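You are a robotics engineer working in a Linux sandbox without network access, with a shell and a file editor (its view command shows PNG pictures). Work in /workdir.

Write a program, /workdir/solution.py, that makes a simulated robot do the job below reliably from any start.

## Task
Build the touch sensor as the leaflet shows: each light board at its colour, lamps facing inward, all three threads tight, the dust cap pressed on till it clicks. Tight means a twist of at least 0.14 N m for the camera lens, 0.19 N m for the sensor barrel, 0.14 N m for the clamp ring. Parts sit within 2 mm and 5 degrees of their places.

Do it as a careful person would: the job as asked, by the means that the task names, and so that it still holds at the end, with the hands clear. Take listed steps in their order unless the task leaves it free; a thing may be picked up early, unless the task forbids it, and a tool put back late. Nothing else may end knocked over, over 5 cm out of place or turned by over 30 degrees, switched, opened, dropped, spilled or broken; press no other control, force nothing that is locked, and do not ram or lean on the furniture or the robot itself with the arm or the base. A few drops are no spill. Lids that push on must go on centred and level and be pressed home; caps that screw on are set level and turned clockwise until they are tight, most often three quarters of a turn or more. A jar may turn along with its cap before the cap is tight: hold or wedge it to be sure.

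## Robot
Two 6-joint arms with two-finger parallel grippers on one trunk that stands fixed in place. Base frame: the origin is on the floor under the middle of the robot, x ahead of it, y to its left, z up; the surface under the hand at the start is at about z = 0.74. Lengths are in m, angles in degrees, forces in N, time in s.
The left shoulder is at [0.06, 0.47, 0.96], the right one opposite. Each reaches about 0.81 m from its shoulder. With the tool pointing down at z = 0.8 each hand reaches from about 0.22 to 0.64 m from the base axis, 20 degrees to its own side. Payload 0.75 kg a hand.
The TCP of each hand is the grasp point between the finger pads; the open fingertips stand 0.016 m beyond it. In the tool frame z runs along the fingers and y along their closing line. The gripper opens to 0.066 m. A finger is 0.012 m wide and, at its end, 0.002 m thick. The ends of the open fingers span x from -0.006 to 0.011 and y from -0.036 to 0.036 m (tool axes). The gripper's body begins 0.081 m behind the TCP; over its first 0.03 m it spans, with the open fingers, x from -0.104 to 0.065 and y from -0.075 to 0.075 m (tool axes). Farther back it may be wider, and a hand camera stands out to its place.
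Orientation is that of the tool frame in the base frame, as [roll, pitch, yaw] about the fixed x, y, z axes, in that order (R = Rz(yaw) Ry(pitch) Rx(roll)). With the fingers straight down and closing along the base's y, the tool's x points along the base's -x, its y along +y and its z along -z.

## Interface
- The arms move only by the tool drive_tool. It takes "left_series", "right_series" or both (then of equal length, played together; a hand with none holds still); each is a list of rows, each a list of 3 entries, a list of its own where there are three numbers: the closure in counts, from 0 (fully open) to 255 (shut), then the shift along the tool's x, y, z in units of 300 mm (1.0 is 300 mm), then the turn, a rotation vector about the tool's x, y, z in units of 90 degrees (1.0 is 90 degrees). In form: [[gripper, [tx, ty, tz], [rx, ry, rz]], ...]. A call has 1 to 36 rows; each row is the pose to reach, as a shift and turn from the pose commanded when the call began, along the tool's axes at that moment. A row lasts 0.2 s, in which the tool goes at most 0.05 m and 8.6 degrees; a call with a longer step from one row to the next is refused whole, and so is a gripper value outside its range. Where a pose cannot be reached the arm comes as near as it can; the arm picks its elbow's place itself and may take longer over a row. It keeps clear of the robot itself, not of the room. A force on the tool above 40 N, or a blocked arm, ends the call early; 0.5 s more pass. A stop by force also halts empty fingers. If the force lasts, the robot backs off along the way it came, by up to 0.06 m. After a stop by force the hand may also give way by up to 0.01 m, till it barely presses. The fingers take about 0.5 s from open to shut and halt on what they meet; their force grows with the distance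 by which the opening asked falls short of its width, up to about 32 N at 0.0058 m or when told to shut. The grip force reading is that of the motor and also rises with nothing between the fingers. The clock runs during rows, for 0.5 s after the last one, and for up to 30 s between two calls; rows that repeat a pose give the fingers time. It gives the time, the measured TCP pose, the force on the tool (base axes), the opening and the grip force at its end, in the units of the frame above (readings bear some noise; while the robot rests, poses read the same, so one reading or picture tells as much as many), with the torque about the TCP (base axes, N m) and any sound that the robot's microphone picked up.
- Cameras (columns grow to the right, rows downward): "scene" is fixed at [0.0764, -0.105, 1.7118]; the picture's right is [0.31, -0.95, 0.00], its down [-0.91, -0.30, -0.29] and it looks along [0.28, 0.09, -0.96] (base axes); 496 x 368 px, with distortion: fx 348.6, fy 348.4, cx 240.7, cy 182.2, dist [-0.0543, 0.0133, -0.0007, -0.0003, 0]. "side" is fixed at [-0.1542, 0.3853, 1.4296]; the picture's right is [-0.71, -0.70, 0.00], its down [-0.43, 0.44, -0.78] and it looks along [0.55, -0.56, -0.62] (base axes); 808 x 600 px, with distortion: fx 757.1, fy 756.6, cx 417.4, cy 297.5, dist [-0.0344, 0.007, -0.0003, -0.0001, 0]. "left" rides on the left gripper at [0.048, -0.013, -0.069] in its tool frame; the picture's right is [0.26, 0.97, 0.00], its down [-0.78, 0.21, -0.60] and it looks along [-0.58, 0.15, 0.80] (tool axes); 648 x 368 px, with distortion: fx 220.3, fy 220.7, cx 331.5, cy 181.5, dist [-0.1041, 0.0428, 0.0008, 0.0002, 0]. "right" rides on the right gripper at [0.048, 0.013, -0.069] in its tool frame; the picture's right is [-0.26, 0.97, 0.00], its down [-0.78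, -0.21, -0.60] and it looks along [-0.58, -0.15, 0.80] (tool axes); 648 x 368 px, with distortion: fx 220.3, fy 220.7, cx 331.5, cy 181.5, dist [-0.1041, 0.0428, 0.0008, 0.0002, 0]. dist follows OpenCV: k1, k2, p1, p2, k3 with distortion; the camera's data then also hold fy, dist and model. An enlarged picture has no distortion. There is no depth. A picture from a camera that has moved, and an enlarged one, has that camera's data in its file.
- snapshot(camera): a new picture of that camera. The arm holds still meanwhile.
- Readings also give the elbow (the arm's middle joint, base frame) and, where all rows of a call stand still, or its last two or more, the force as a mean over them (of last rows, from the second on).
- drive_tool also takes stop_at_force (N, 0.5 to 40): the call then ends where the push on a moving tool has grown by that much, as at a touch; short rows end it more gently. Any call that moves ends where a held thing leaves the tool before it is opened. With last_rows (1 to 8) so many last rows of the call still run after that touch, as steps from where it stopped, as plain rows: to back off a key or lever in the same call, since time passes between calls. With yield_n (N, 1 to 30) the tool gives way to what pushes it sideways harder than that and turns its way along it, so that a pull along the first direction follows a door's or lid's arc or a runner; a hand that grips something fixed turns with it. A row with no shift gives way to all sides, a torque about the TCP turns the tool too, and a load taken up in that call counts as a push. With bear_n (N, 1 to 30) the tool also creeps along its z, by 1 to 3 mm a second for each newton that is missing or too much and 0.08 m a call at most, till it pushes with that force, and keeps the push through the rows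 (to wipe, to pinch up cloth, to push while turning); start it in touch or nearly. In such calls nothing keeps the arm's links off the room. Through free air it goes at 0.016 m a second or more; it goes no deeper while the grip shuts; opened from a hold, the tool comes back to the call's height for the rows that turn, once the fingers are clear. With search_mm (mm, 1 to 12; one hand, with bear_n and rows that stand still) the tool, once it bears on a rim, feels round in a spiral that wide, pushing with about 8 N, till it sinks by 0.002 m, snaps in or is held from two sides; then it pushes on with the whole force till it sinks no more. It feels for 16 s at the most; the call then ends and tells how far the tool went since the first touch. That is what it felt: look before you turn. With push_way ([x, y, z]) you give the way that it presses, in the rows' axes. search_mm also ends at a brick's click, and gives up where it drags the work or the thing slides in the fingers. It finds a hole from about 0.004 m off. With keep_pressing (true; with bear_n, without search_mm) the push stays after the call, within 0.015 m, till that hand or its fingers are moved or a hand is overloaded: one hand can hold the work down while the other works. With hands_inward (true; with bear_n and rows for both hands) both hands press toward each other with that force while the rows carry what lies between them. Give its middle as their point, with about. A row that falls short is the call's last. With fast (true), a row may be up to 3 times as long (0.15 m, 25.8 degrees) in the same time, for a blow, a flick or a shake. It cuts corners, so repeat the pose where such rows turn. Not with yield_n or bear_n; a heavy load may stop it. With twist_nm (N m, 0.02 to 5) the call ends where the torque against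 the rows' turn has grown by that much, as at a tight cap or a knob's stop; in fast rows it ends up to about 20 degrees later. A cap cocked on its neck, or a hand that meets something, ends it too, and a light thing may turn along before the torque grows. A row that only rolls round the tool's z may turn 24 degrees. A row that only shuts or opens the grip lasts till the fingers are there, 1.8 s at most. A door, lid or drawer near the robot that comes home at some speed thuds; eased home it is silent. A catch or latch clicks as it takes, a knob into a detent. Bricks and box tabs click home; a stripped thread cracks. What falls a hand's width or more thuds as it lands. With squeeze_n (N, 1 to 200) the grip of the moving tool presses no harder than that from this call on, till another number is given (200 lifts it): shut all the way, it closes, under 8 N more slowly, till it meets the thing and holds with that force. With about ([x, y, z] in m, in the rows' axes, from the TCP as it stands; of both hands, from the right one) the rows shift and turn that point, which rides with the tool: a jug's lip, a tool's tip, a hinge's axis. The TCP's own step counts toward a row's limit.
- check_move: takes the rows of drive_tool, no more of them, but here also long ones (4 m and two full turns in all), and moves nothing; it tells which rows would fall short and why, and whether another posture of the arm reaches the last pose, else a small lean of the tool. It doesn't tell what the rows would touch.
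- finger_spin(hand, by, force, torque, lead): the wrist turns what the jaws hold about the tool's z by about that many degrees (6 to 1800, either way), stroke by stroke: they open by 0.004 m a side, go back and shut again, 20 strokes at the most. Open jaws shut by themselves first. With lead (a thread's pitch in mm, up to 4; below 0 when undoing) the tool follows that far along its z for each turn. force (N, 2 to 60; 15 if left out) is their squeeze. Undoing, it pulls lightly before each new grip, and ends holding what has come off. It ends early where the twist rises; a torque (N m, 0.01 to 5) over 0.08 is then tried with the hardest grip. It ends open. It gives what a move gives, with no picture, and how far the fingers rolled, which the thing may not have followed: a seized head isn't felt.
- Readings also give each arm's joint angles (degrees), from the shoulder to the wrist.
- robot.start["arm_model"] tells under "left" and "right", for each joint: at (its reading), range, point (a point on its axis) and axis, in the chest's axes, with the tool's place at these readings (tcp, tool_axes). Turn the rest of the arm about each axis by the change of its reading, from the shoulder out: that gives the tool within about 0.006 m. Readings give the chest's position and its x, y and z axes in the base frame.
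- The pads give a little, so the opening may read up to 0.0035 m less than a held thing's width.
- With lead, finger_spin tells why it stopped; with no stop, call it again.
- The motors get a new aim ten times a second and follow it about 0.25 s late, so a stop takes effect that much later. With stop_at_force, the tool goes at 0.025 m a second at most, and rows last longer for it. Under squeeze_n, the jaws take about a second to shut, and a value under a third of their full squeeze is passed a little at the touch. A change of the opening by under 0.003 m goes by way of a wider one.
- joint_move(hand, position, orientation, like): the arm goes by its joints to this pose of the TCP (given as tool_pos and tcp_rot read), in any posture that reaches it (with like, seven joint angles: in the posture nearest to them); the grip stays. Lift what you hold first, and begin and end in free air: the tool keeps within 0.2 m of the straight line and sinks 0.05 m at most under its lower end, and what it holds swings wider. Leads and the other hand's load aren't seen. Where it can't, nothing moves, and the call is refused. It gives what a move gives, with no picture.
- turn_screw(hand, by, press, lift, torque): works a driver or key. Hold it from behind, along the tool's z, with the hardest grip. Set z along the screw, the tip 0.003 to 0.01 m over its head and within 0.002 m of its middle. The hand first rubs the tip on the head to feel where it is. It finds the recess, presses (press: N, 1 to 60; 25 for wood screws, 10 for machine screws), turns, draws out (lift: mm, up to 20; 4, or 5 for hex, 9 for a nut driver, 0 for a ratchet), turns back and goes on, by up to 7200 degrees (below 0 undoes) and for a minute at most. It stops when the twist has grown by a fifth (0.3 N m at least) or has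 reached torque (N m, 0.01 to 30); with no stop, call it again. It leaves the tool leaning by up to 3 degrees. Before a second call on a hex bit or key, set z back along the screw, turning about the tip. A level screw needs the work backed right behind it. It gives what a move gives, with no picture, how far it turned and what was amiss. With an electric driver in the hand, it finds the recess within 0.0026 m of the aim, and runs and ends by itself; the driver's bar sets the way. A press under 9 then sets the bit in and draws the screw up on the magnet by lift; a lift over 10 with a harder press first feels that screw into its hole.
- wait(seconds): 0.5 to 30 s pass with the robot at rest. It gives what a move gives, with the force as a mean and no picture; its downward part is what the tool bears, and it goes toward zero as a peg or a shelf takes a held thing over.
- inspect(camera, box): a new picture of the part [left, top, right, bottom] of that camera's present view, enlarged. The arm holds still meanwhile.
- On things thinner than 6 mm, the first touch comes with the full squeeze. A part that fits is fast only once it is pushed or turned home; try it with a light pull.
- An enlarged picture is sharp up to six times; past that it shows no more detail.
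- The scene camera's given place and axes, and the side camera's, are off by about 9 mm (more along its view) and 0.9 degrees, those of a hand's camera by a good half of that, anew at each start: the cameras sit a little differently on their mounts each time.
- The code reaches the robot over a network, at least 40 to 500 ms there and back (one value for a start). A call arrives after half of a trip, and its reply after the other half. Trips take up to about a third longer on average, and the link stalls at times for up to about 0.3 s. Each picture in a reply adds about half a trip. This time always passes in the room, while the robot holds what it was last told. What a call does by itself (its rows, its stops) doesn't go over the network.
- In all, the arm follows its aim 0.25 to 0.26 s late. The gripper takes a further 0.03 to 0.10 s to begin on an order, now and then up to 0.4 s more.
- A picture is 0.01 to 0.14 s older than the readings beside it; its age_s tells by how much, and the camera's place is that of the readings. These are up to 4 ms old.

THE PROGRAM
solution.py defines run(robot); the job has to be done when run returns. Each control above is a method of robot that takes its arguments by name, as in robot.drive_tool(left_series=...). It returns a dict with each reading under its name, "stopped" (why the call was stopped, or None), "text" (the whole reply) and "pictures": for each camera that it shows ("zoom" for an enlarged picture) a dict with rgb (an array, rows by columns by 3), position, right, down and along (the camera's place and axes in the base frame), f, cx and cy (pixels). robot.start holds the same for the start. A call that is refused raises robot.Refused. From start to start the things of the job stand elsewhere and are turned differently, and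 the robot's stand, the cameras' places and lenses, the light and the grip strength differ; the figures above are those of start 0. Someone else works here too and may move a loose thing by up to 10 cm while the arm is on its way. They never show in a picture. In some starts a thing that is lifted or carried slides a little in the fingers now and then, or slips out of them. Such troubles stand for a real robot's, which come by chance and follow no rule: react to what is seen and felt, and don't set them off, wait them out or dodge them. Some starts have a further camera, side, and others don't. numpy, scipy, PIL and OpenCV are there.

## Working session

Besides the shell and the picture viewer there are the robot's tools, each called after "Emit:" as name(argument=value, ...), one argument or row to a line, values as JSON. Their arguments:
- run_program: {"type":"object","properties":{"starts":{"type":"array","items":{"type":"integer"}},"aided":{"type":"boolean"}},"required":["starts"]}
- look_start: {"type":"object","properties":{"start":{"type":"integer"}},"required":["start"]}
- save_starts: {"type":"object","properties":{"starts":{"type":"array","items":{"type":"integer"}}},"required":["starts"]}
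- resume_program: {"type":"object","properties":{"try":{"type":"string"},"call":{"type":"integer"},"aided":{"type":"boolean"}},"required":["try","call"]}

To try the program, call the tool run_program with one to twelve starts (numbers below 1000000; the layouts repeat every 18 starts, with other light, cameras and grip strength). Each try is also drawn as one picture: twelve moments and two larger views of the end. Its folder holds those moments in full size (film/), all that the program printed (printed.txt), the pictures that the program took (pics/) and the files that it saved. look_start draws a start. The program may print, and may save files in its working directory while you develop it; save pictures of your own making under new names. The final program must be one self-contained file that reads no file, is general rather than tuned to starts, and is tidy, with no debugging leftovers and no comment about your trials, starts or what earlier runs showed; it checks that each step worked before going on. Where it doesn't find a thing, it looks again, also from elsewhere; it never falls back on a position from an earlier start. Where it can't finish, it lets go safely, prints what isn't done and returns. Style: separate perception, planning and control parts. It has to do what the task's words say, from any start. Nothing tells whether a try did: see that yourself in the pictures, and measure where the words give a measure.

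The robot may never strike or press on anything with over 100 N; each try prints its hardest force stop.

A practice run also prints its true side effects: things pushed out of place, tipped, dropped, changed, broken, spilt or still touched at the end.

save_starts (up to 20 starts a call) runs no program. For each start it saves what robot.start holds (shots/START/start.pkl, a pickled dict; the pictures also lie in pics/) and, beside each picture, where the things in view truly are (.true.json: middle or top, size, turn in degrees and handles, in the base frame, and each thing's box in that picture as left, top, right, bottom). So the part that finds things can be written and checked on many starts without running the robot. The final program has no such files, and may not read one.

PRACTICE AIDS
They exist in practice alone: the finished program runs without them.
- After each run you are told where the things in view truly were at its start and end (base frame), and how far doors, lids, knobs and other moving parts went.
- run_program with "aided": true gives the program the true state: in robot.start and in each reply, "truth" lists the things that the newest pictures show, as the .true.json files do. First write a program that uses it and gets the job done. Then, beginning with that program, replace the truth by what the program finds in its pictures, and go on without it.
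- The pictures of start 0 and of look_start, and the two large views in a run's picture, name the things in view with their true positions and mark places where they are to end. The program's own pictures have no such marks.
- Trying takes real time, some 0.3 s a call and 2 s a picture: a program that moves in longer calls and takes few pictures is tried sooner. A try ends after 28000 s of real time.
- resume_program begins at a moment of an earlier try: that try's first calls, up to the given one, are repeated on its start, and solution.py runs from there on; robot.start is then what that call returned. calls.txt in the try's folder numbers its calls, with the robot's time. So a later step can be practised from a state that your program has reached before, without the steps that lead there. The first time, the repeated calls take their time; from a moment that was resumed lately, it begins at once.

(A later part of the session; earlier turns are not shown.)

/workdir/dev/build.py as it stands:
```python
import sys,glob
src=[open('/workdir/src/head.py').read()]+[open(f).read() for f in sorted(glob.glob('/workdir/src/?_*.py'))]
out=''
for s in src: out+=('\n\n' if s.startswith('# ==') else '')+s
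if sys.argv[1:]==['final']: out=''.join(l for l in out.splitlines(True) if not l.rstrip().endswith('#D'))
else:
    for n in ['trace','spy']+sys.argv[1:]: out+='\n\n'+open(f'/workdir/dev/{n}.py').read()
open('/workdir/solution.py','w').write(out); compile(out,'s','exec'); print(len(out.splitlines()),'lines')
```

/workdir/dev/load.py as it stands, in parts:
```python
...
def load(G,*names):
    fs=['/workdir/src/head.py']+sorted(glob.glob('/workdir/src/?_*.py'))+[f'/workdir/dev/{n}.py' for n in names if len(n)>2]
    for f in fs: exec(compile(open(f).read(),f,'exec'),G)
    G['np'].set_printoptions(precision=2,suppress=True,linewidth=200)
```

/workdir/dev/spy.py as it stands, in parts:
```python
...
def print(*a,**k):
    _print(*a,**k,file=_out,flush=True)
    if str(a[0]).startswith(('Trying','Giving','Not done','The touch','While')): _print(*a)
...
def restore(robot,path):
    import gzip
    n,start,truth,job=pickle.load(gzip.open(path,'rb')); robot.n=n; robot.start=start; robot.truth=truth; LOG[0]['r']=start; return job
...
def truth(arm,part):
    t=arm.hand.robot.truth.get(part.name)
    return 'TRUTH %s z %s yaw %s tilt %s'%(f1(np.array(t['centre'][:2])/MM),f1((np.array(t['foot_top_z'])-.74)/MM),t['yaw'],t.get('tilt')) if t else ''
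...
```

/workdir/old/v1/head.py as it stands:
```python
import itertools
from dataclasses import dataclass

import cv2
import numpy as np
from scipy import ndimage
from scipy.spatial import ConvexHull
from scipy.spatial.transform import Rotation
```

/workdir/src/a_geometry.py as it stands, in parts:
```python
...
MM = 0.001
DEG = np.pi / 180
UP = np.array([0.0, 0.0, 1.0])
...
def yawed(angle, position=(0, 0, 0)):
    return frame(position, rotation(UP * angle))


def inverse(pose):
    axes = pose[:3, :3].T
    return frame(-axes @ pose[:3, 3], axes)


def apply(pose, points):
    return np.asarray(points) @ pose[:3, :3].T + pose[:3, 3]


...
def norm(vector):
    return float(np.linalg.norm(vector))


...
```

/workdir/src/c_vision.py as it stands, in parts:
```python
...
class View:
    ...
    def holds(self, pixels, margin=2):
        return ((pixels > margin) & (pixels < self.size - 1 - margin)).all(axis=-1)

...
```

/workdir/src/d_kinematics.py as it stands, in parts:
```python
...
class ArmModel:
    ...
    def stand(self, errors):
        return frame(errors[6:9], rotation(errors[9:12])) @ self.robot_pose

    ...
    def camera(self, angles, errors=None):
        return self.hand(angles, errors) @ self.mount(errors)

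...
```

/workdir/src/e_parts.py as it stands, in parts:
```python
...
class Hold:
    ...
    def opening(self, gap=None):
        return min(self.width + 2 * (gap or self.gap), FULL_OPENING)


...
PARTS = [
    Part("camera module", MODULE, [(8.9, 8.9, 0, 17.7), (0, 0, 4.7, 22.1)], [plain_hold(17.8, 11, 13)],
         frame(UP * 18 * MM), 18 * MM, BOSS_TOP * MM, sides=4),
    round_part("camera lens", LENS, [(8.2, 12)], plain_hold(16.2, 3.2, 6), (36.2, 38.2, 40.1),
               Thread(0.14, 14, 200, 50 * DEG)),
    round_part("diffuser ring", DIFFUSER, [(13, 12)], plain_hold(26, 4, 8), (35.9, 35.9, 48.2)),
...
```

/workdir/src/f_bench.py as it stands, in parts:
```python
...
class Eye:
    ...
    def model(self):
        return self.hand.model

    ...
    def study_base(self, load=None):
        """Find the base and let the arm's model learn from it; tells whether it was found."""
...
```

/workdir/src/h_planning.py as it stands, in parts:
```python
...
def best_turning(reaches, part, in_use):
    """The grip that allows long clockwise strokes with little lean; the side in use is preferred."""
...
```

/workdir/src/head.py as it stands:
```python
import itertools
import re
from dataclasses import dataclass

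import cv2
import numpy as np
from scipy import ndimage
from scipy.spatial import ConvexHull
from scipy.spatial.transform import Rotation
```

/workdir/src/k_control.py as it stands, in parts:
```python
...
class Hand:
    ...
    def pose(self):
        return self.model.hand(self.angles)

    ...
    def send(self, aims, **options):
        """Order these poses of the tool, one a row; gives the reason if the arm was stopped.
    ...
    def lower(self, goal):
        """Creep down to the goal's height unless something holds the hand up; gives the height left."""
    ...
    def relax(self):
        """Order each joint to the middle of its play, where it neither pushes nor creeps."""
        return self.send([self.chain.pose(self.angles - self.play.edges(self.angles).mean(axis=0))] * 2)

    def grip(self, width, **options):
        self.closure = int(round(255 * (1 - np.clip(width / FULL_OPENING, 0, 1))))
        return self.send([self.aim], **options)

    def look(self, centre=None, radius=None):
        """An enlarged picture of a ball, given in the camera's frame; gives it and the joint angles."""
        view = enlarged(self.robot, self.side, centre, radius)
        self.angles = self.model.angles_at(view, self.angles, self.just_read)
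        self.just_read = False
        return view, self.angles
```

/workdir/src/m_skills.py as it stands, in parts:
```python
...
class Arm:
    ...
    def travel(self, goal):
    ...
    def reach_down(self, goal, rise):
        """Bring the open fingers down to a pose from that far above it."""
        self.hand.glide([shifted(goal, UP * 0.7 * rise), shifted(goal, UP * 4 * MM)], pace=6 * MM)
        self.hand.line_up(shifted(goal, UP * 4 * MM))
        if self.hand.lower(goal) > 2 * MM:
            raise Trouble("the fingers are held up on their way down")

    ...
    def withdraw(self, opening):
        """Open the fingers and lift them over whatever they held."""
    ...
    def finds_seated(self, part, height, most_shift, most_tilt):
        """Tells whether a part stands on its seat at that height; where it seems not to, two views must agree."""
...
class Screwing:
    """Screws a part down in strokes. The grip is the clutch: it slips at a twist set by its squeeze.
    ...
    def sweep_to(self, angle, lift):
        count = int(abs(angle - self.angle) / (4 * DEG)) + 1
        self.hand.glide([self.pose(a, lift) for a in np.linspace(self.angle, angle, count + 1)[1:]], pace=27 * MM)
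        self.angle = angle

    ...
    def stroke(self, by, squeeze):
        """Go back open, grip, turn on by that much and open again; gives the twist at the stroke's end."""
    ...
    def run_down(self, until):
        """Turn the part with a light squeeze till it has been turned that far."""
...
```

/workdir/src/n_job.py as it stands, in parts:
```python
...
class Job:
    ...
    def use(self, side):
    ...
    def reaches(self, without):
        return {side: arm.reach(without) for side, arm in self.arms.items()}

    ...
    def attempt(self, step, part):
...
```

```bash
cd /workdir; for s in 0 1 2 3 4 6 8 14; do echo "== $s"; grep -E "SCREW|TWISTS" runs/033_start$s/out.txt | sed 's/ *TWISTS//; s/ t [0-9]*//' | tr '\n' ' ' | sed 's/SCREW/\n /g' | cut -c1-330; echo; done; tail -n 22 runs/033_start8/out.txt | cut -c1-140
```

```text
== 0

  camera lens right lean 25 sweep 130  [0.08 0.07 0.06 0.05 0.08]  [0.06 0.04 0.05 0.13 0.04]  [0.06 0.04 0.06 0.1  0.07]  [0.17 0.05 0.08 0.08 0.12]  [ 0.09  0.1   0.21 -0.08  0.09]  [0.04 0.1  0.1  0.15 0.13]  [0.11 0.1  0.16 0.13 0.13]  [0.11 0.09 0.03 0.17 0.17] 
  sensor barrel right lean 20 sweep 125  [0.26 0.22] 
  clamp ring right lean 25 sweep 130  [0.2  0.22] 

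== 1

  camera lens right lean -0 sweep 335  [0.14 0.09 0.16 0.14 0.16] 
  sensor barrel right lean -0 sweep 335  [0.46 0.52] 
  clamp ring right lean -0 sweep 335  [ 0.05  0.15  0.12  0.1  -0.01]  [0.04 0.08 0.11 0.01 0.11]  [ 0.14  0.03  0.16  0.06 -0.08]  [0.01 0.05]  [-0.08  0.14]  [ 0.12  0.06  0.09 -0.04]  [0.15 0.08 0.09 0.13 0.02]  [0.1  0.05 0.04 0.09 0.08]  [0.09 0.13 0.13 0.16 0.12] 

== 2

  camera lens right lean 25 sweep 120  [0.2  0.18] 
  sensor barrel left lean 20 sweep 120  [0.27 0.29] 
  clamp ring right lean 25 sweep 120  [0.29 0.33] 

== 3

  camera lens left lean 25 sweep 120  [0.13 0.09 0.11 0.1  0.18]  [0.07 0.12 0.14 0.19 0.06]  [0.13 0.08 0.09 0.15 0.09]  [0.09 0.12 0.14 0.09 0.07]  [0.11 0.14 0.14 0.06 0.1 ]  [0.09 0.1  0.07 0.12 0.15]  [0.11 0.11 0.1  0.07 0.15]  [0.15 0.11 0.06 0.05 0.07]  [0.07 0.04 0.14 0.06 0.09]  [0.09 0.11 0.05 0.07 0.11]  [0.03 0.14 0

== 4

  camera lens left lean 45 sweep 75  [0.09 0.06 0.16 0.12 0.08]  [0.12 0.16 0.19 0.14 0.02]  [0.13 0.11 0.17 0.05 0.11]  [0.08 0.11 0.15 0.13 0.14]  [0.15 0.11 0.1  0.12 0.15]  [0.18 0.09 0.17 0.14 0.18] 
  sensor barrel right lean 40 sweep 70  [0.32 0.32] 
  clamp ring right lean 40 sweep 70  [0.37 0.45] 

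== 6

  camera lens left lean 40 sweep 95  [0.19 0.17] 
  sensor barrel left lean 40 sweep 95  [0.27 0.39] 
  clamp ring left lean 40 sweep 95  [0.3  0.28] 

== 8

  camera lens right lean 40 sweep 105  [0.16 0.19 0.1  0.17 0.1 ]  [0.17 0.19] 
  sensor barrel right lean 40 sweep 105  [0.27 0.28] 
  clamp ring left lean 35 sweep 100  [0.12 0.23 0.26] 

== 14

  camera lens left lean 5 sweep 170  [0.23 0.15] 
  sensor barrel left lean 5 sweep 175  [0.35 0.29] 
  clamp ring left lean 10 sweep 170  [0.34 0.39] 

   see#745 dust cap 0.82 90 [ 0.2 -0.7  0.2][-0.3 -0.4 -0. ]
   see#746 dust cap 0.76 90 [-0.1  0.1  0.1][-0.  -0.1  0. ]
  at grip [ 1.8 -0.1 -0.8][0.4 0.  0.3]
  gripped 42.8 18.1
  travel#757 right [-2.3 -0.3 -2.7][-0.1  0.3  0.2] [45.3 44.1 64.2  6.4 41.8 -9.3]
   see#759 base 0.91 61 [-0.1  0.  -0.2][0.1 0.4 0.2]
   see#760 dust cap held 0.69 85 [-0.   0.   0.3][-0.1 -0.3  0.1]
   sunk#761 to 84.5 [-0.8 -0.7 83.1][ 0.   0.1 -0. ]
   lined up#762 [-0.1  0.1  0.9][-0.1  0.2  0. ]
   inside#766 [ 0.3  0.8 -0.5][0.2 0.  0. ]
   sunk#767 to 73.0 [ 0.3 -0.3 71.7][ 0.1 -0.1  0. ]
   see#768 dust cap held 0.67 85 [ 0. -0.  0.][-0.  -0.1  0. ]
   entered#768 [ 0.4 -0.1  0.2][ 0.2 -0.2  0. ]
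   see#773 base 0.91 58 [-0.  -0.2  0.2][-0.1  0.6  0.2]
   see#774 dust cap 0.72 90 [ 0.3 -0.   0.5][ 0.2 -0.   0. ]
  INSPECT dust cap [-0.1  0.3  0.5][-0.1  0.2  0. ] TRUTH [498.   0.] z [72. 89.] yaw -106.0 tilt 0
KEEP press dust cap call 774
   see#775 base 0.89 58 [ 0.  -0.2  0.2][0.2 0.7 0.3]
   see#776 dust cap 0.72 90 [0.1 0.  1.4][ 0.2 -0.3 -0. ]
  INSPECT dust cap [-0.1  0.1  1.4][ 0.2  0.3 -0. ] TRUTH [498.   0.] z [72. 89.] yaw -106.0 tilt 0
  travel#777 right [-0.9 -1.4  0.9][-0.3 -0.1 -0.1] [-29.7 -12.2 111.1   3.2  81.  -12.8]
The touch sensor is built.
```

```bash
cd /workdir; python3 - <<'E'
import pickle,glob
for r in sorted(glob.glob('/workdir/runs/033*')):
    L=pickle.load(open(f'{r}/log.pkl','rb'))
    print(r[-8:],[(e['n'],[l for l in e['r']['text'].split('\n') if 'heard' in l]) for e in L if e['tag']=='call' and 'heard' in e['r'].get('text','')])
for r in sorted(glob.glob('/workdir/runs/0[012]*')):
    try: L=pickle.load(open(f'{r}/log.pkl','rb'))
    except Exception as x: continue
    T=[e for e in L if isinstance(e,dict) and e.get('tag')=='call' and ('twist_nm' in e['args'] or e['name']=='finger_spin')]
    if T: print(r[-12:],len(T),[(e['name'][:6],e['args'].get('twist_nm',e['args'].get('torque')),(e['r']['stopped'] or '')[11:60]) for e in T if e['r']['stopped'] or e['name']=='finger_spin'][:6])
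E
grep -h -A6 "^PRESS" runs/033_start{0,1,2,4,6,14}/out.txt | grep -E "push|PRESS" | cut -c1-100; ls runs/033_start8 | grep -v keep | tr '\n' ' '
```

```text
3_start0 [(1030, ['heard: snap'])]
3_start1 [(1011, ['heard: snap'])]
_start14 [(643, ['heard: snap'])]
3_start2 [(826, ['heard: snap'])]
3_start3 []
3_start4 [(1076, ['heard: snap'])]
3_start6 [(737, ['heard: snap'])]
3_start8 [(770, ['heard: snap'])]
s/015_start4 16 []
s/027_start8 24 []
s/028_start8 24 []
s/029_start8 22 []
s/029_start9 9 [('drive_', 0.12, 'row 3 (left hand): the torque grew by the amount ')]
PRESS right t 1944
   push 3 [ 0.4  0.3 -1. ][0.1 0.1 0. ] [ 6.6  6.1 11.2] 
   push 5 [-0.   0.1 -1.5][0.  0.1 0. ] [ 8.7  9.3 12.7] ['heard: snap']
PRESS right t 1961
   push 3 [ 0.  -0.7 -1.5][-0.1  0.1  0.1] [-0.1  0.2 10.8] ['heard: snap', 'stops so far: 1, the ha
PRESS left t 1472
PRESS left t 2163
   push 3 [ 0.7  0.3 -0.5][ 0.1 -0.3  0.1] [ 10.8 -11.5   9.2] ['heard: snap', 'stops so far: 2, the
PRESS left t 1300
   push 3 [ 1.1 -0.6 -0.5][-1.4 -1.5  0. ] [-0.8  0.1  9.1] ['heard: snap']
PRESS left t 1296
   push 3 [ 0.3  0.  -2.2][-0.1 -0.2 -0.5] [-7.6  4.5  7.6] ['heard: snap']
calls.txt film film.png log.pkl out.txt pics printed.txt solution.py 
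```

```bash
cd /workdir; cat > /tmp/c.py <<'E'
import pickle,sys,numpy as np
r,side,a,b=sys.argv[1],sys.argv[2],int(sys.argv[3]),int(sys.argv[4])
L=pickle.load(open(f'/workdir/runs/{r}/log.pkl','rb'))
for e in L:
    if e['tag']=='call' and a<=e['n']<=b and e['name']!='inspect':
        R=e['r']; s=e['args'].get(side+'_series',[[None]])
        print(e['n'],len(s),s[-1][0],'t%.1f'%R['t'],(np.array(R[side+'_tool_pos'])*1000).round(1),R[side+'_wrist_force'],'w',R[side+'_grip_width'],R[side+'_gripper_force'],[l[:90] for l in R['text'].split('\n') if 'heard' in l or 'stopped' in l] or '')
E
python3 /tmp/c.py 033_start8 right 764 772; python3 /tmp/c.py 033_start2 left 820 829;  python3 /tmp/c.py 033_start6 left 733 739; grep -h "INSPECT dust" runs/033_start*/out.txt | cut -c1-120
```

```text
764 2 255 t1494.9 [500.   -5.9 846.3] [1.2, 1.5, 4.4] w 0.0428 18.8 
765 1 255 t1495.8 [500.2  -5.8 845.8] [4.3, 5.8, 5.6] w 0.0428 18.3 
766 1 255 t1496.7 [499.8  -6.2 844.3] [5.1, 5.8, 4.9] w 0.0428 19.0 
767 6 255 t1498.5 [499.7  -7.3 840. ] [1.7, 0.6, 5.1] w 0.0428 18.3 
769 2 255 t1500.1 [499.7  -7.2 840. ] [8.2, 7.7, -0.6] w 0.0428 18.6 
770 1 46 t1501.5 [498.6  -6.6 838.8] [10.6, 11.5, -0.4] w 0.054 0.0 ['heard: snap']
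771 11 46 t1504.4 [497.5  -7.9 865.6] [-2.5, -1.0, -9.1] w 0.054 0.0 
772 1 0 t1505.5 [498.   -7.4 867.4] [6.2, 6.1, -6.0] w 0.0659 0.1 
820 1 None t1480.8 [ 296.3  598.7 1016.3] [-11.0, -4.5, -7.2] w 0.0659 0.1 
821 32 0 t1487.8 [446.6  -6.2 875.9] [-15.4, 19.0, 0.8] w 0.0659 0.1 
822 1 255 t1490.6 [447.2  -8.6 876.7] [-10.9, 14.1, 0.2] w 0.0 4.4 
823 8 255 t1492.7 [446.2  -6.2 854.2] [2.1, -3.7, 5.7] w 0.0 4.6 
824 3 255 t1493.9 [446.7  -6.4 850.6] [3.2, -4.7, 5.9] w 0.0 4.6 
825 2 255 t1494.9 [446.7  -6.7 849.8] [5.4, -7.0, 7.8] w 0.0 4.7 
826 2 255 t1495.8 [447.   -6.3 848.6] [12.0, -15.8, 10.4] w 0.0 4.6 ['heard: snap']
827 10 255 t1498.4 [446.8  -6.1 849.2] [3.2, -5.0, -0.5] w 0.0 4.6 
828 10 255 t1501.0 [446.4  -6.7 875.6] [1.3, 0.1, -8.9] w 0.0 5.0 
829 1 0 t1502.5 [446.1  -6.4 876.7] [-1.0, 1.6, -8.6] w 0.0659 0.0 
733 2 255 t1332.2 [543.3  38.9 843. ] [9.7, -9.8, 8.4] w 0.0 5.8 
734 2 255 t1333.3 [543.4  38.9 842.5] [15.6, -15.9, 8.1] w 0.0 5.8 
735 2 255 t1334.4 [542.9  39.1 842.6] [15.4, -15.4, 7.0] w 0.0 6.3 
736 2 255 t1335.5 [542.2  39.7 842.6] [16.2, -16.7, 7.8] w 0.0 6.1 
737 5 255 t1337.0 [541.9  40.1 842. ] [-0.8, 0.1, 9.1] w 0.0 5.6 ['heard: snap']
738 10 255 t1339.7 [541.8  40.4 842.1] [-6.4, 5.9, -2.4] w 0.0 6.7 
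739 10 255 t1342.3 [542.   41.7 866.8] [-2.4, 2.2, -9.0] w 0.0 5.9 
  INSPECT dust cap [ 0.1 -0.4  0.3][ 0.3  0.4 -0. ] TRUTH [498. -50.] z [72. 89.] yaw -17.0 tilt 0
  INSPECT dust cap [-0.  -0.   0.4][ 0.3  0.4 -0. ] TRUTH [498. -50.] z [71. 88.] yaw -17.0 tilt 0
  INSPECT dust cap [ 0.1 -0.2  0.6][-0.3  0.4  0. ] TRUTH [ 448. -100.] z [72. 89.] yaw -107.0 tilt 0
  INSPECT dust cap [ 0.1 -0.2  0.4][ 0.2  0.1 -0. ] TRUTH [ 448. -100.] z [71. 88.] yaw -107.0 tilt 0
  INSPECT dust cap [ 0.2 -0.2  1. ][-0.2 -0.1 -0. ] TRUTH [498. 100.] z [72. 89.] yaw -74.0 tilt 0
  INSPECT dust cap [-0.2 -0.1  0.3][ 0.4 -0.4  0. ] TRUTH [498. 100.] z [71. 88.] yaw -74.0 tilt 0
  INSPECT dust cap [0.2 0.1 0.1][-0.3  0.4  0. ] TRUTH [448.   0.] z [72. 89.] yaw 169.0 tilt 0
  INSPECT dust cap [-0.1 -0.2  0.3][ 0.1  0.7 -0. ] TRUTH [448.   0.] z [71. 88.] yaw 169.0 tilt 0
  INSPECT dust cap [-0.1  0.3  0.2][ 0.1 -0.   0. ] TRUTH [548.   0.] z [72. 89.] yaw -143.0 tilt 0
  INSPECT dust cap [ 0.  -0.   0.3][ 0.1 -0.1  0. ] TRUTH [548.   0.] z [71. 88.] yaw -143.0 tilt 0
  INSPECT dust cap [-0.1  0.5  0.3][-0.1 -0.4  0. ] TRUTH [548.  50.] z [72. 89.] yaw -159.0 tilt 0
  INSPECT dust cap [-0.3 -0.1  0.1][-0.5  0.3  0. ] TRUTH [548.  50.] z [71. 88.] yaw -159.0 tilt 0
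  INSPECT dust cap [-0.1  0.3  0.5][-0.1  0.2  0. ] TRUTH [498.   0.] z [72. 89.] yaw -106.0 tilt 0
  INSPECT dust cap [-0.1  0.1  1.4][ 0.2  0.3 -0. ] TRUTH [498.   0.] z [72. 89.] yaw -106.0 tilt 0
```

View /workdir/runs/033_start8/film.png

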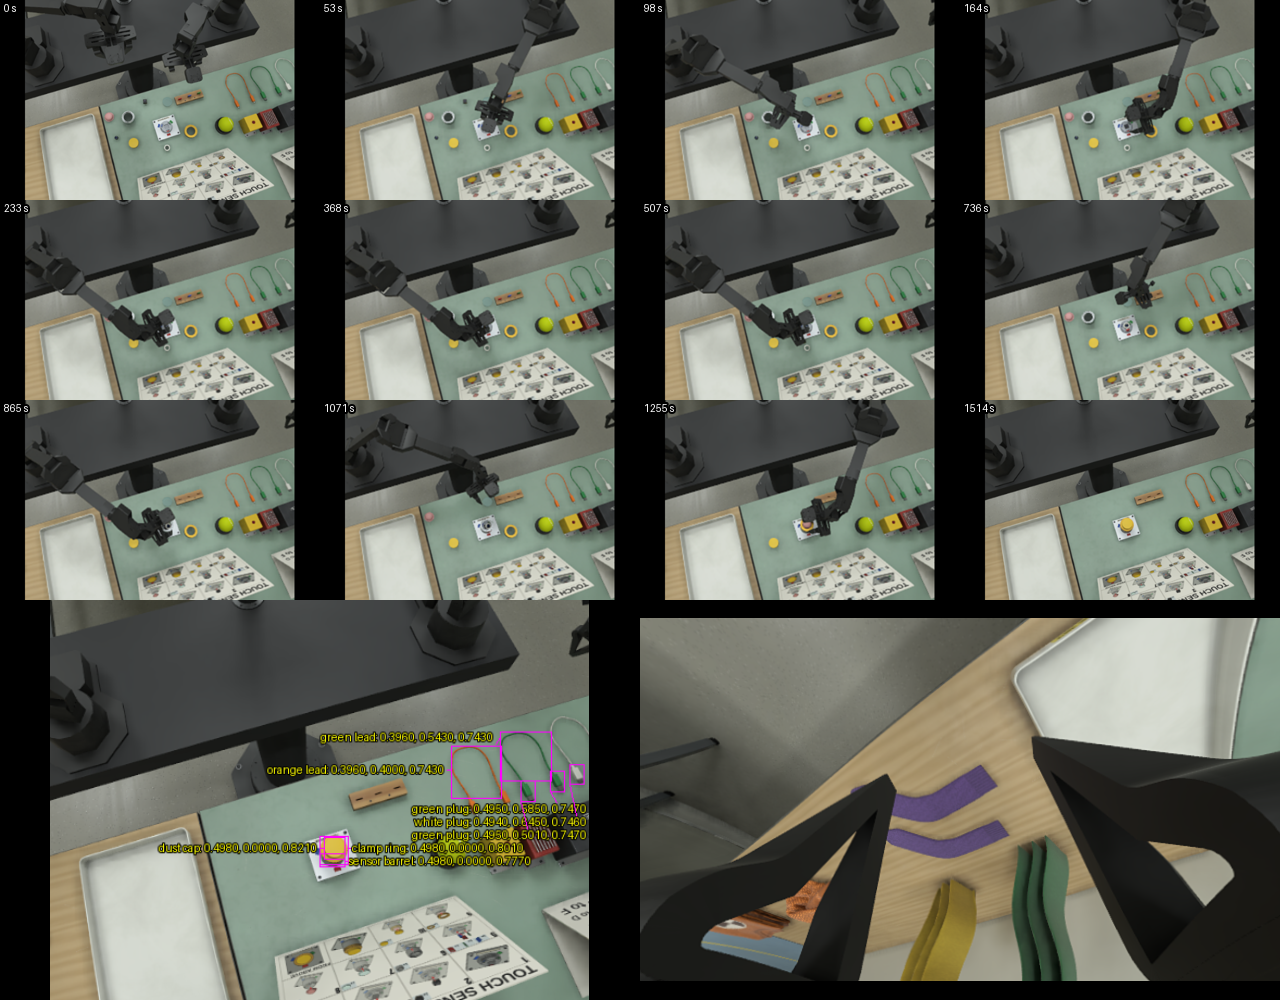

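```bash
cd /workdir; for s in 0 1 2 3 4 6 8 14; do echo -n "$s: "; awk '/SCREW/{p=$3; first=1} /stroke#/{f=$8; w=$6; if(first){printf "%s run f%s w%s ",p,f,w; first=0; n=0}} /TWISTS/{if(!n++) printf "final f%s w%s | ",f,w}' runs/033_start$s/out.txt; echo; done; grep -A200 "SCREW clamp" runs/033_start1/out.txt | grep -E "stroke|STOP|INSP" | head -14 | cut -c1-110; python3 - <<'E'
import pickle
for r in ('027_start8','029_start8','029_start9'):
    L=pickle.load(open(f'/workdir/runs/{r}/log.pkl','rb'))
    print(r,[(e['n'],e['args']['twist_nm']) for e in L if e.get('tag')=='call' and 'twist_nm' in e['args']][-9:])
E
```

```text
0: lens run f12.2 w15.4 final f31.9 w14.7 | barrel run f5.1 w56.8 final f11.7 w56.6 | ring run f8.2 w58.2 final f11.8 w58.2 | 
1: lens run f14.4 w15.2 final f30.5 w14.8 | barrel run f5.9 w56.0 final f11.2 w56.2 | ring run f7.4 w58.0 final f8.7 w57.6 | 
2: lens run f11.6 w14.8 final f32.8 w14.8 | barrel run f8.2 w56.6 final f11.4 w56.6 | ring run f9.9 w58.1 final f12.4 w58.1 | 
3: lens run f12.6 w15.1 final f32.6 w14.8 | 
4: lens run f10.9 w15.1 final f32.1 w14.8 | barrel run f8.7 w55.6 final f12.0 w56.7 | ring run f7.6 w57.5 final f9.8 w57.7 | 
6: lens run f11.9 w15.1 final f32.9 w14.6 | barrel run f7.7 w56.3 final f10.2 w56.0 | ring run f8.8 w57.1 final f10.4 w57.7 | 
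8: lens run f11.8 w15.1 final f32.1 w14.8 | barrel run f7.0 w56.9 final f12.5 w56.9 | ring run f9.1 w57.2 final f12.0 w58.0 | 
14: lens run f12.2 w15.3 final f32.8 w14.6 | barrel run f5.3 w56.1 final f11.3 w56.1 | ring run f9.0 w57.8 final f9.3 w57.5 | 
   stroke#555 365 twist 0.10 w 58.0 f 7.4 [-0.6 -0.3 -1.4][-0.1 -0.   0.2] 
   stroke#566 700 twist 0.01 w 57.2 f 7.7 [-0.3 -0.2 -0.5][-0.1 -0.1  0.1] 
   stroke#576 1020 twist 0.14 w 58.0 f 8.3 [0.3 0.6 0.3][ 0.2 -0.4  0.3] 
   stroke#584 1121 twist 0.23 w 57.8 f 7.7 [0.1 0.2 0.2][-0.  -0.4  0.9] 
   stroke#592 1136 twist 0.15 w 57.6 f 8.3 [ 0.6  0.4 -2.5][-0.2 -0.1  0.4] 
   stroke#601 1151 twist 0.25 w 57.6 f 8.6 [-0.7 -0.8 -2.4][-0.1  0.1  0.5] 
   stroke#610 1166 twist 0.22 w 57.6 f 8.7 [-0.6 -0.8 -3.3][-0.2  0.1  0.5] 
   stroke#618 1181 twist 0.20 w 57.6 f 9.0 [-0.3 -0.3 -1.6][-0.2  0.   0.4] 
   stroke#627 1196 twist 0.09 w 57.6 f 8.7 [-0.4 -0.5 -1.5][-0.2  0.2  0.3] 
   STOPPED stopped in row 36 (right hand): the force on the tool passed its limit at 64 N (the readings are fr
   stroke#636 1531 twist -0.11 w 55.2 f 5.2 [ 9.2 11.4 -1.1][ -3.2  -3.1 176.3] ['stops so far: 1, the hardest
   stroke#646 1681 twist 0.21 w 57.6 f 7.0 [ 0.6  1.2 -4. ][-0.1 -0.2  1.2] ['stops so far: 1, the hardest at 
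   stroke#653 1696 twist 0.14 w 57.2 f 9.5 [ 2.   2.4 -1.7][ 0.2 -0.6  0.7] ['stops so far: 1, the hardest at 
   stroke#658 1711 twist 0.18 w 58.0 f 9.0 [ 1.   1.9 -0.4][ 0.2 -0.5  1.1] ['stops so far: 1, the hardest at 
027_start8 [(132, 0.15), (137, 0.15), (138, 0.15), (143, 0.15), (144, 0.15), (149, 0.15), (150, 0.15), (155, 0.15), (156, 0.15)]
029_start8 [(159, 0.1), (164, 0.1), (170, 0.1), (175, 0.1), (181, 0.1), (186, 0.1), (192, 0.1), (197, 0.1), (203, 0.1)]
029_start9 [(48, 0.12), (55, 0.12), (56, 0.12), (62, 0.12), (63, 0.12), (70, 0.12), (71, 0.12), (77, 0.12), (78, 0.12)]
```

```bash
cd /workdir; grep -h "KEEP tighten camera" runs/033_start{0,1,4}/out.txt; cat > dev/x_tw.py <<'E'
import glob
def go(robot):
    p0=np.array(robot.start['left_tool_pos']); job=None
    for s in (0,1,4,3):
        n=[int(l.split()[-1]) for l in open(f'/workdir/runs/033_start{s}/out.txt') if l.startswith('KEEP tighten camera')][0]
        L=pickle.load(open(f'/workdir/runs/033_start{s}/log.pkl','rb'))
        r=[e for e in L if e['tag']=='call' and e['n']<=n and 'left_tool_pos' in e['r']][-1]['r']
        if abs(r['t']-robot.start['t'])<6 and norm(np.array(r['left_tool_pos'])-p0)<.002: job=restore(robot,f'/workdir/runs/033_start{s}/keep_{n}.pkl'); break
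    part=PARTS[1]; t=best_turning(job.reaches(part),part,job.in_use); arm=job.use(t.side); S=Screwing(arm,part,t); h=arm.hand
    def yaw():
        h.look(apply(inverse(h.model.camera(h.angles)),UP*.04),.02); return robot.truth['camera lens']['yaw']
    rise=30*MM; arm.travel(S.pose(0,rise)); arm.eye.study_base(); h.grip(part.holds[0].opening()); arm.reach_down(S.pose(0,0),rise)
    part.thread.running_squeeze=6
    S.run_down(1080*DEG+100*DEG); _print('start',s,t.side,'free',np.round(S.free_twists,2),'yaw at 6N',yaw())
    S.stroke(60*DEG,6); _print('again',yaw())
    B=h.model.stand(h.model.errors)
    for closed in (0,1):
        a=t.sweep-36*DEG; S.sweep_to(a,2.5*MM); h.lower(S.pose(a,0))
        if closed: h.grip(0,squeeze_n=200)
        out=[]
        for i in range(16):
            h.send([inverse(B)@yawed(-d*DEG)@B@h.aim for d in (1,2)]); S.angle+=2*DEG
            out.append((h.twist*100,yaw() if closed else 0,h.width/MM))
        out=np.array(out); _print('tw ',' '.join('%4d'%x for x in out[:,0]))
        if closed: _print('yaw',' '.join('%4d'%x for x in out[:,1])); _print('w  ',' '.join('%4.1f'%x for x in out[:,2]))
    h.relax(); h.grip(part.holds[0].opening()); _print('open',yaw())
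    for i in range(3): _print('full %.2f'%(S.stroke(50*DEG,200)-np.median(S.free_twists)),yaw())
E
python3 dev/build.py x_tw
```

```text
KEEP tighten camera lens call 109
KEEP tighten camera lens call 113
KEEP tighten camera lens call 119
2183 lines
```

Emit:
resume_program(
  try="033_start1",
  call=113,
  aided=true,
)

```text
start 1: the program ran to its end; ended at 454 s after 140 calls; force stops 0; side effects: none; picture: runs/034_start1/film.png
truly, at the start (base frame, m): camera module middle [0.559, -0.191, 0.751], turned 113.0 degrees; diffuser ring middle [0.38, 0.116, 0.746], turned -96.0 degrees; red light board middle [0.342, 0.002, 0.76], turned -90.0 degrees; green light board middle [0.342, 0.098, 0.76], turned -90.0 degrees; blue light board middle [0.342, 0.05, 0.76], turned -90.0 degrees; clear window middle [0.365, -0.06, 0.746], turned 83.0 degrees; gel dome middle [0.499, -0.298, 0.749], turned -117.0 degrees; camera lens middle [0.342, -0.34, 0.746], turned 59.0 degrees; sensor barrel middle [0.458, -0.012, 0.761], turned 161.0 degrees; clamp ring middle [0.367, -0.19, 0.749], turned -82.0 degrees; dust cap middle [0.519, -0.117, 0.749], turned 176.0 degrees; tennis ball middle [0.523, 0.155, 0.777], turned -90.0 degrees; orange plug middle [0.444, 0.258, 0.746], turned -90.0 degrees; orange lead middle [0.346, 0.3, 0.743]; sensor leaflet middle [0.707, -0.078, 0.873], turned -87.0 degrees; white cloth tray middle [0.508, -0.525, 0.757], turned -90.0 degrees
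truly, at the end (base frame, m): camera module middle [0.448, -0.1, 0.769], turned 177.0 degrees; diffuser ring middle [0.38, 0.116, 0.746], turned -96.0 degrees; red light board middle [0.342, 0.002, 0.76], turned -90.0 degrees; green light board middle [0.342, 0.098, 0.76], turned -90.0 degrees; blue light board middle [0.342, 0.05, 0.76], turned -90.0 degrees; clear window middle [0.365, -0.06, 0.746], turned 83.0 degrees; gel dome middle [0.499, -0.298, 0.749], turned -117.0 degrees; camera lens middle [0.448, -0.1, 0.782], turned -61.0 degrees; sensor barrel middle [0.458, -0.012, 0.761], turned 161.0 degrees; clamp ring middle [0.367, -0.19, 0.749], turned -82.0 degrees; dust cap middle [0.519, -0.117, 0.749], turned 176.0 degrees; sensor leaflet middle [0.707, -0.078, 0.873], turned -87.0 degrees; tennis ball middle [0.523, 0.155, 0.777], turned -90.0 degrees; white plug middle [0.443, 0.545, 0.746], turned -90.0 degrees; green lead middle [0.346, 0.443, 0.743]; green plug middle [0.445, 0.485, 0.747], turned -90.0 degrees
start 1 right free [0.08 0.03 0.11] yaw at 6N -44.0
again -44.0
tw    -2    0    0    0    0    2    0    0    3    1    1    0    7    1    2    0
tw    12   11   17   13   18   19   23   22   27   29   25   27   26   18   23   16
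yaw  -44  -46  -48  -50  -51  -53  -54  -56  -57  -58  -58  -58  -58  -58  -58  -57
w   14.6 14.6 14.6 14.6 14.6 14.6 14.6 14.6 14.6 14.6 14.6 14.8 14.8 14.8 14.8 14.8
open -56.0
full 0.13 -60.0
full 0.11 -61.0
full 0.12 -61.0
real 343 s, cpu 5 s, sim 453 s, 253 calls
```

Emit:
resume_program(
  try="033_start0",
  call=109,
  aided=true,
)

```text
start 0: the program ran to its end; ended at 517 s after 182 calls; force stops 0; side effects: none; picture: runs/035_start0/film.png
truly, at the start (base frame, m): camera module middle [0.388, 0.206, 0.751], turned 84.0 degrees; diffuser ring middle [0.431, -0.028, 0.746], turned 125.0 degrees; red light board middle [0.392, 0.052, 0.76], turned -90.0 degrees; green light board middle [0.392, 0.148, 0.76], turned -90.0 degrees; blue light board middle [0.392, 0.1, 0.76], turned -90.0 degrees; clear window middle [0.569, -0.029, 0.746], turned 2.0 degrees; gel dome middle [0.313, -0.251, 0.749], turned 27.0 degrees; camera lens middle [0.381, -0.262, 0.746], turned -161.0 degrees; sensor barrel middle [0.461, 0.134, 0.761], turned 140.0 degrees; clamp ring middle [0.415, -0.098, 0.749], turned -83.0 degrees; dust cap middle [0.462, -0.182, 0.749], turned 97.0 degrees; tennis ball middle [0.573, 0.205, 0.777], turned -90.0 degrees; orange lead middle [0.396, 0.35, 0.743]; orange plug middle [0.494, 0.308, 0.746], turned -90.0 degrees; sensor leaflet middle [0.76, -0.06, 0.873], turned -81.0 degrees; white cloth tray middle [0.558, -0.475, 0.757], turned -90.0 degrees
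truly, at the end (base frame, m): camera module middle [0.498, -0.05, 0.769], turned 87.0 degrees; diffuser ring middle [0.431, -0.028, 0.746], turned 125.0 degrees; red light board middle [0.392, 0.052, 0.76], turned -90.0 degrees; green light board middle [0.392, 0.148, 0.76], turned -90.0 degrees; blue light board middle [0.392, 0.1, 0.76], turned -90.0 degrees; clear window middle [0.569, -0.029, 0.746], turned 2.0 degrees; gel dome middle [0.313, -0.251, 0.749], turned 27.0 degrees; camera lens middle [0.498, -0.05, 0.782], turned 78.0 degrees; sensor barrel middle [0.461, 0.134, 0.761], turned 140.0 degrees; clamp ring middle [0.415, -0.098, 0.749], turned -83.0 degrees; dust cap middle [0.462, -0.182, 0.749], turned 97.0 degrees; sensor leaflet middle [0.76, -0.06, 0.873], turned -81.0 degrees; tennis ball middle [0.573, 0.205, 0.777], turned -90.0 degrees; green lead middle [0.396, 0.493, 0.743]; white plug middle [0.494, 0.595, 0.746], turned -90.0 degrees; green plug middle [0.495, 0.535, 0.747], turned -90.0 degrees
start 0 right free [0.2  0.2  0.25 0.2  0.27 0.23 0.19 0.22] yaw at 6N 95.0
again 96.0
tw     6    1   -6    6    6    6   -2    3    2    0    0    4    0    5   -2    6
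tw    14   20   22   27   34   26   42   30   39   37   45   46   39   26   28   38
yaw   95   93   92   90   88   86   84   82   81   80   80   80   80   80   80   80
w   14.7 14.7 14.7 14.7 14.7 14.7 14.7 14.7 14.7 14.7 14.7 15.0 15.0 15.0 15.0 14.7
open 85.0
full 0.07 79.0
full 0.17 78.0
full 0.08 78.0
real 447 s, cpu 4 s, sim 517 s, 291 calls
```

```bash
cd /workdir; grep -h "KEEP tighten sensor" runs/033_start{1,6}/out.txt; cat > dev/x_tw.py <<'E'
def find_keep(robot,runs,what):
    p0=np.array(robot.start['left_tool_pos'])
    for r in runs:
        n=[int(l.split()[-1]) for l in open(f'/workdir/runs/{r}/out.txt') if l.startswith('KEEP '+what)][0]
        L=pickle.load(open(f'/workdir/runs/{r}/log.pkl','rb'))
        e=[e for e in L if e['tag']=='call' and e['n']<=n and 'left_tool_pos' in e['r']][-1]['r']
        if abs(e['t']-robot.start['t'])<8 and norm(np.array(e['left_tool_pos'])-p0)<.002: return restore(robot,f'/workdir/runs/{r}/keep_{n}.pkl')
def test(job,part):
    robot=job.robot
    t=best_turning(job.reaches(part),part,job.in_use); arm=job.use(t.side); S=Screwing(arm,part,t); h=arm.hand
    def yaw():
        h.look(apply(inverse(h.model.camera(h.angles)),UP*.05),.04); return robot.truth[part.name]['yaw']
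    rise=part.height-t.grip[2,3]+18*MM; arm.travel(S.pose(0,rise)); arm.eye.study_base(); h.grip(part.holds[0].opening()); arm.reach_down(S.pose(0,0),rise)
    part.thread.running_squeeze=4
    S.run_down(1080*DEG+100*DEG); _print(part.name,t.side,'free',np.round(S.free_twists,2),'yaw at 4N',yaw())
    for sq in (4,6,6,8,8,10,10): _print(sq,'%.2f'%S.stroke(35*DEG,sq),yaw(),end=' | ')
    B=h.model.stand(h.model.errors); _print()
    for closed in (0,1):
        a=t.sweep-36*DEG; S.sweep_to(a,2.5*MM); h.lower(S.pose(a,0))
        if closed: h.grip(0,squeeze_n=24)
        out=[]
        for i in range(16 if closed else 8):
            h.send([inverse(B)@yawed(-d*DEG)@B@h.aim for d in (.75,1.5)]); S.angle+=1.5*DEG
            out.append((h.twist*100,yaw() if closed else 0,h.width/MM))
            if closed and out[-1][1]-out[0][1]<-7 or h.twist>.6: break
        out=np.array(out); _print('tw ',' '.join('%4d'%x for x in out[:,0]))
        if closed: _print('yaw',' '.join('%4d'%x for x in out[:,1]))
    h.relax(); h.grip(part.holds[0].opening()); _print('open',yaw()); arm.withdraw(0); arm.finds_seated(part,part.seat[2,3],2*MM,.1)
def go(robot):
    job=find_keep(robot,['033_start1','033_start6'],'tighten sensor')
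    while len(job.steps)>2:
        step,part=job.steps.pop(0)
        if step.__name__=='tighten': test(job,part)
        else: job.attempt(step,part)
E
python3 dev/build.py x_tw
```

```text
KEEP tighten sensor barrel call 382
KEEP tighten sensor barrel call 369
2190 lines
```

Emit:
resume_program(
  try="033_start1",
  call=382,
  aided=true,
)

```text
start 1: the program ran to its end; ended at 1452 s after 361 calls; force stops 0; side effects: none; picture: runs/036_start1/film.png
truly, at the start (base frame, m): camera module middle [0.559, -0.191, 0.751], turned 113.0 degrees; diffuser ring middle [0.38, 0.116, 0.746], turned -96.0 degrees; red light board middle [0.342, 0.002, 0.76], turned -90.0 degrees; green light board middle [0.342, 0.098, 0.76], turned -90.0 degrees; blue light board middle [0.342, 0.05, 0.76], turned -90.0 degrees; clear window middle [0.365, -0.06, 0.746], turned 83.0 degrees; gel dome middle [0.499, -0.298, 0.749], turned -117.0 degrees; camera lens middle [0.342, -0.34, 0.746], turned 59.0 degrees; sensor barrel middle [0.458, -0.012, 0.761], turned 161.0 degrees; clamp ring middle [0.367, -0.19, 0.749], turned -82.0 degrees; dust cap middle [0.519, -0.117, 0.749], turned 176.0 degrees; tennis ball middle [0.523, 0.155, 0.777], turned -90.0 degrees; orange plug middle [0.444, 0.258, 0.746], turned -90.0 degrees; orange lead middle [0.346, 0.3, 0.743]; sensor leaflet middle [0.707, -0.078, 0.873], turned -87.0 degrees; white cloth tray middle [0.508, -0.525, 0.757], turned -90.0 degrees
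truly, at the end (base frame, m): camera module middle [0.449, -0.1, 0.769], turned -180.0 degrees; diffuser ring middle [0.449, -0.101, 0.782], turned 7.0 degrees; red light board middle [0.465, -0.1, 0.772], turned -90.0 degrees; green light board middle [0.439, -0.085, 0.773], turned 29.0 degrees; blue light board middle [0.44, -0.115, 0.773], turned 150.0 degrees; clear window middle [0.448, -0.099, 0.798], turned -24.0 degrees; gel dome middle [0.447, -0.1, 0.814], turned 155.0 degrees; camera lens middle [0.449, -0.1, 0.782], turned -58.0 degrees; sensor barrel middle [0.448, -0.1, 0.777], turned 118.0 degrees; clamp ring middle [0.448, -0.1, 0.801], turned 142.0 degrees; dust cap middle [0.519, -0.117, 0.749], turned 176.0 degrees; sensor leaflet middle [0.707, -0.078, 0.873], turned -87.0 degrees; tennis ball middle [0.523, 0.155, 0.777], turned -90.0 degrees; white plug middle [0.443, 0.545, 0.746], turned -90.0 degrees; green lead middle [0.346, 0.443, 0.743]; green plug middle [0.445, 0.485, 0.747], turned -90.0 degrees
sensor barrel right free [0.14 0.15 0.02] yaw at 4N 124.0
4 0.21 118.0 | 6 0.28 118.0 | 6 0.24 118.0 | 8 0.36 118.0 | 8 0.40 118.0 | 10 0.41 118.0 | 10 0.37 118.0 | 
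tw    -2    0   -1   -1   -3   -1   -1   -1
tw    32   28   14   20   44   61
yaw  118  118  118  118  118  118
open 118.0
clamp ring right free [0.1  0.13 0.02] yaw at 4N 142.0
4 0.20 142.0 | 6 0.33 142.0 | 6 0.30 142.0 | 8 0.30 142.0 | 8 0.36 142.0 | 10 0.41 142.0 | 10 0.35 142.0 | 
tw    -4    1   -3    0    0   10    4   -5
tw    21   29   27   46   68
yaw  142  142  142  142  142
open 142.0
real 958 s, cpu 22 s, sim 1451 s, 743 calls
```

Emit:
resume_program(
  try="033_start6",
  call=369,
  aided=true,
)

```text
start 6: the program ran to its end; ended at 1184 s after 303 calls; force stops 0; side effects: none; picture: runs/037_start6/film.png
truly, at the start (base frame, m): camera module middle [0.528, 0.352, 0.751], turned 167.0 degrees; diffuser ring middle [0.488, 0.285, 0.746], turned 74.0 degrees; red light board middle [0.442, 0.152, 0.76], turned -90.0 degrees; green light board middle [0.442, 0.248, 0.76], turned -90.0 degrees; blue light board middle [0.442, 0.2, 0.76], turned -90.0 degrees; clear window middle [0.396, -0.051, 0.746], turned 4.0 degrees; gel dome middle [0.488, -0.143, 0.749], turned -51.0 degrees; camera lens middle [0.398, 0.119, 0.746], turned 137.0 degrees; sensor barrel middle [0.537, 0.183, 0.761], turned -7.0 degrees; clamp ring middle [0.604, -0.033, 0.749], turned -21.0 degrees; dust cap middle [0.624, -0.13, 0.749], turned 126.0 degrees; orange lead middle [0.446, 0.45, 0.743]; tennis ball middle [0.623, 0.305, 0.777], turned -90.0 degrees; orange plug middle [0.544, 0.408, 0.746], turned -90.0 degrees
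truly, at the end (base frame, m): camera module middle [0.548, 0.05, 0.769], turned -90.0 degrees; diffuser ring middle [0.549, 0.05, 0.782], turned -169.0 degrees; red light board middle [0.566, 0.05, 0.773], turned -90.0 degrees; green light board middle [0.54, 0.065, 0.773], turned 30.0 degrees; blue light board middle [0.54, 0.036, 0.772], turned 150.0 degrees; clear window middle [0.549, 0.048, 0.801], turned 35.0 degrees; gel dome middle [0.488, -0.143, 0.749], turned -51.0 degrees; camera lens middle [0.548, 0.05, 0.782], turned -97.0 degrees; sensor barrel middle [0.548, 0.05, 0.777], turned 53.0 degrees; clamp ring middle [0.604, -0.033, 0.749], turned -21.0 degrees; dust cap middle [0.624, -0.13, 0.749], turned 126.0 degrees; tennis ball middle [0.623, 0.305, 0.777], turned -90.0 degrees; sensor leaflet middle [0.797, 0.116, 0.873], turned -98.0 degrees; orange plug middle [0.544, 0.408, 0.746], turned -90.0 degrees; orange lead middle [0.446, 0.45, 0.743]; orange plug middle [0.544, 0.492, 0.746], turned -90.0 degrees
sensor barrel left free [0.45 0.41 0.46 0.32 0.4  0.42 0.44 0.38 0.35 0.39 0.43] yaw at 4N 61.0
4 0.62 60.0 | 6 0.46 57.0 | 6 0.46 54.0 | 8 0.51 53.0 | 8 0.52 53.0 | 10 0.55 53.0 | 10 0.48 53.0 | 
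tw    20   18   21   18   20   24   23    6
tw    69
yaw   53
open 53.0
Trying again: the clear window is not on its seat.
Trying again: the fingers did not close on the clear window.
Trying again: the fingers did not close on the clear window.
Trying again: the fingers did not close on the clear window.
Trying again: the fingers are held up on their way down.
Trying again: the fingers did not close on the clear window.
Trying again: the fingers did not close on the clear window.
Traceback (most recent call last):
  File "solution.py", line 2152, in run
    try: globals().get('go',real_run)(s)
         ~~~~~~~~~~~~~~~~~~~~~~~~~~~~^^^
  File "solution.py", line 2190, in go
    else: job.attempt(step,part)
          ~~~~~~~~~~~^^^^^^^^^^^
  File "solution.py", line 2061, in attempt
    return step(part)
  File "solution.py", line 2014, in place
    raise Trouble(f"the {part.name} is not on its seat")
<run_path>.Trouble: the clear window is not on its seat

real 598 s, cpu 12 s, sim 1184 s, 672 calls
```

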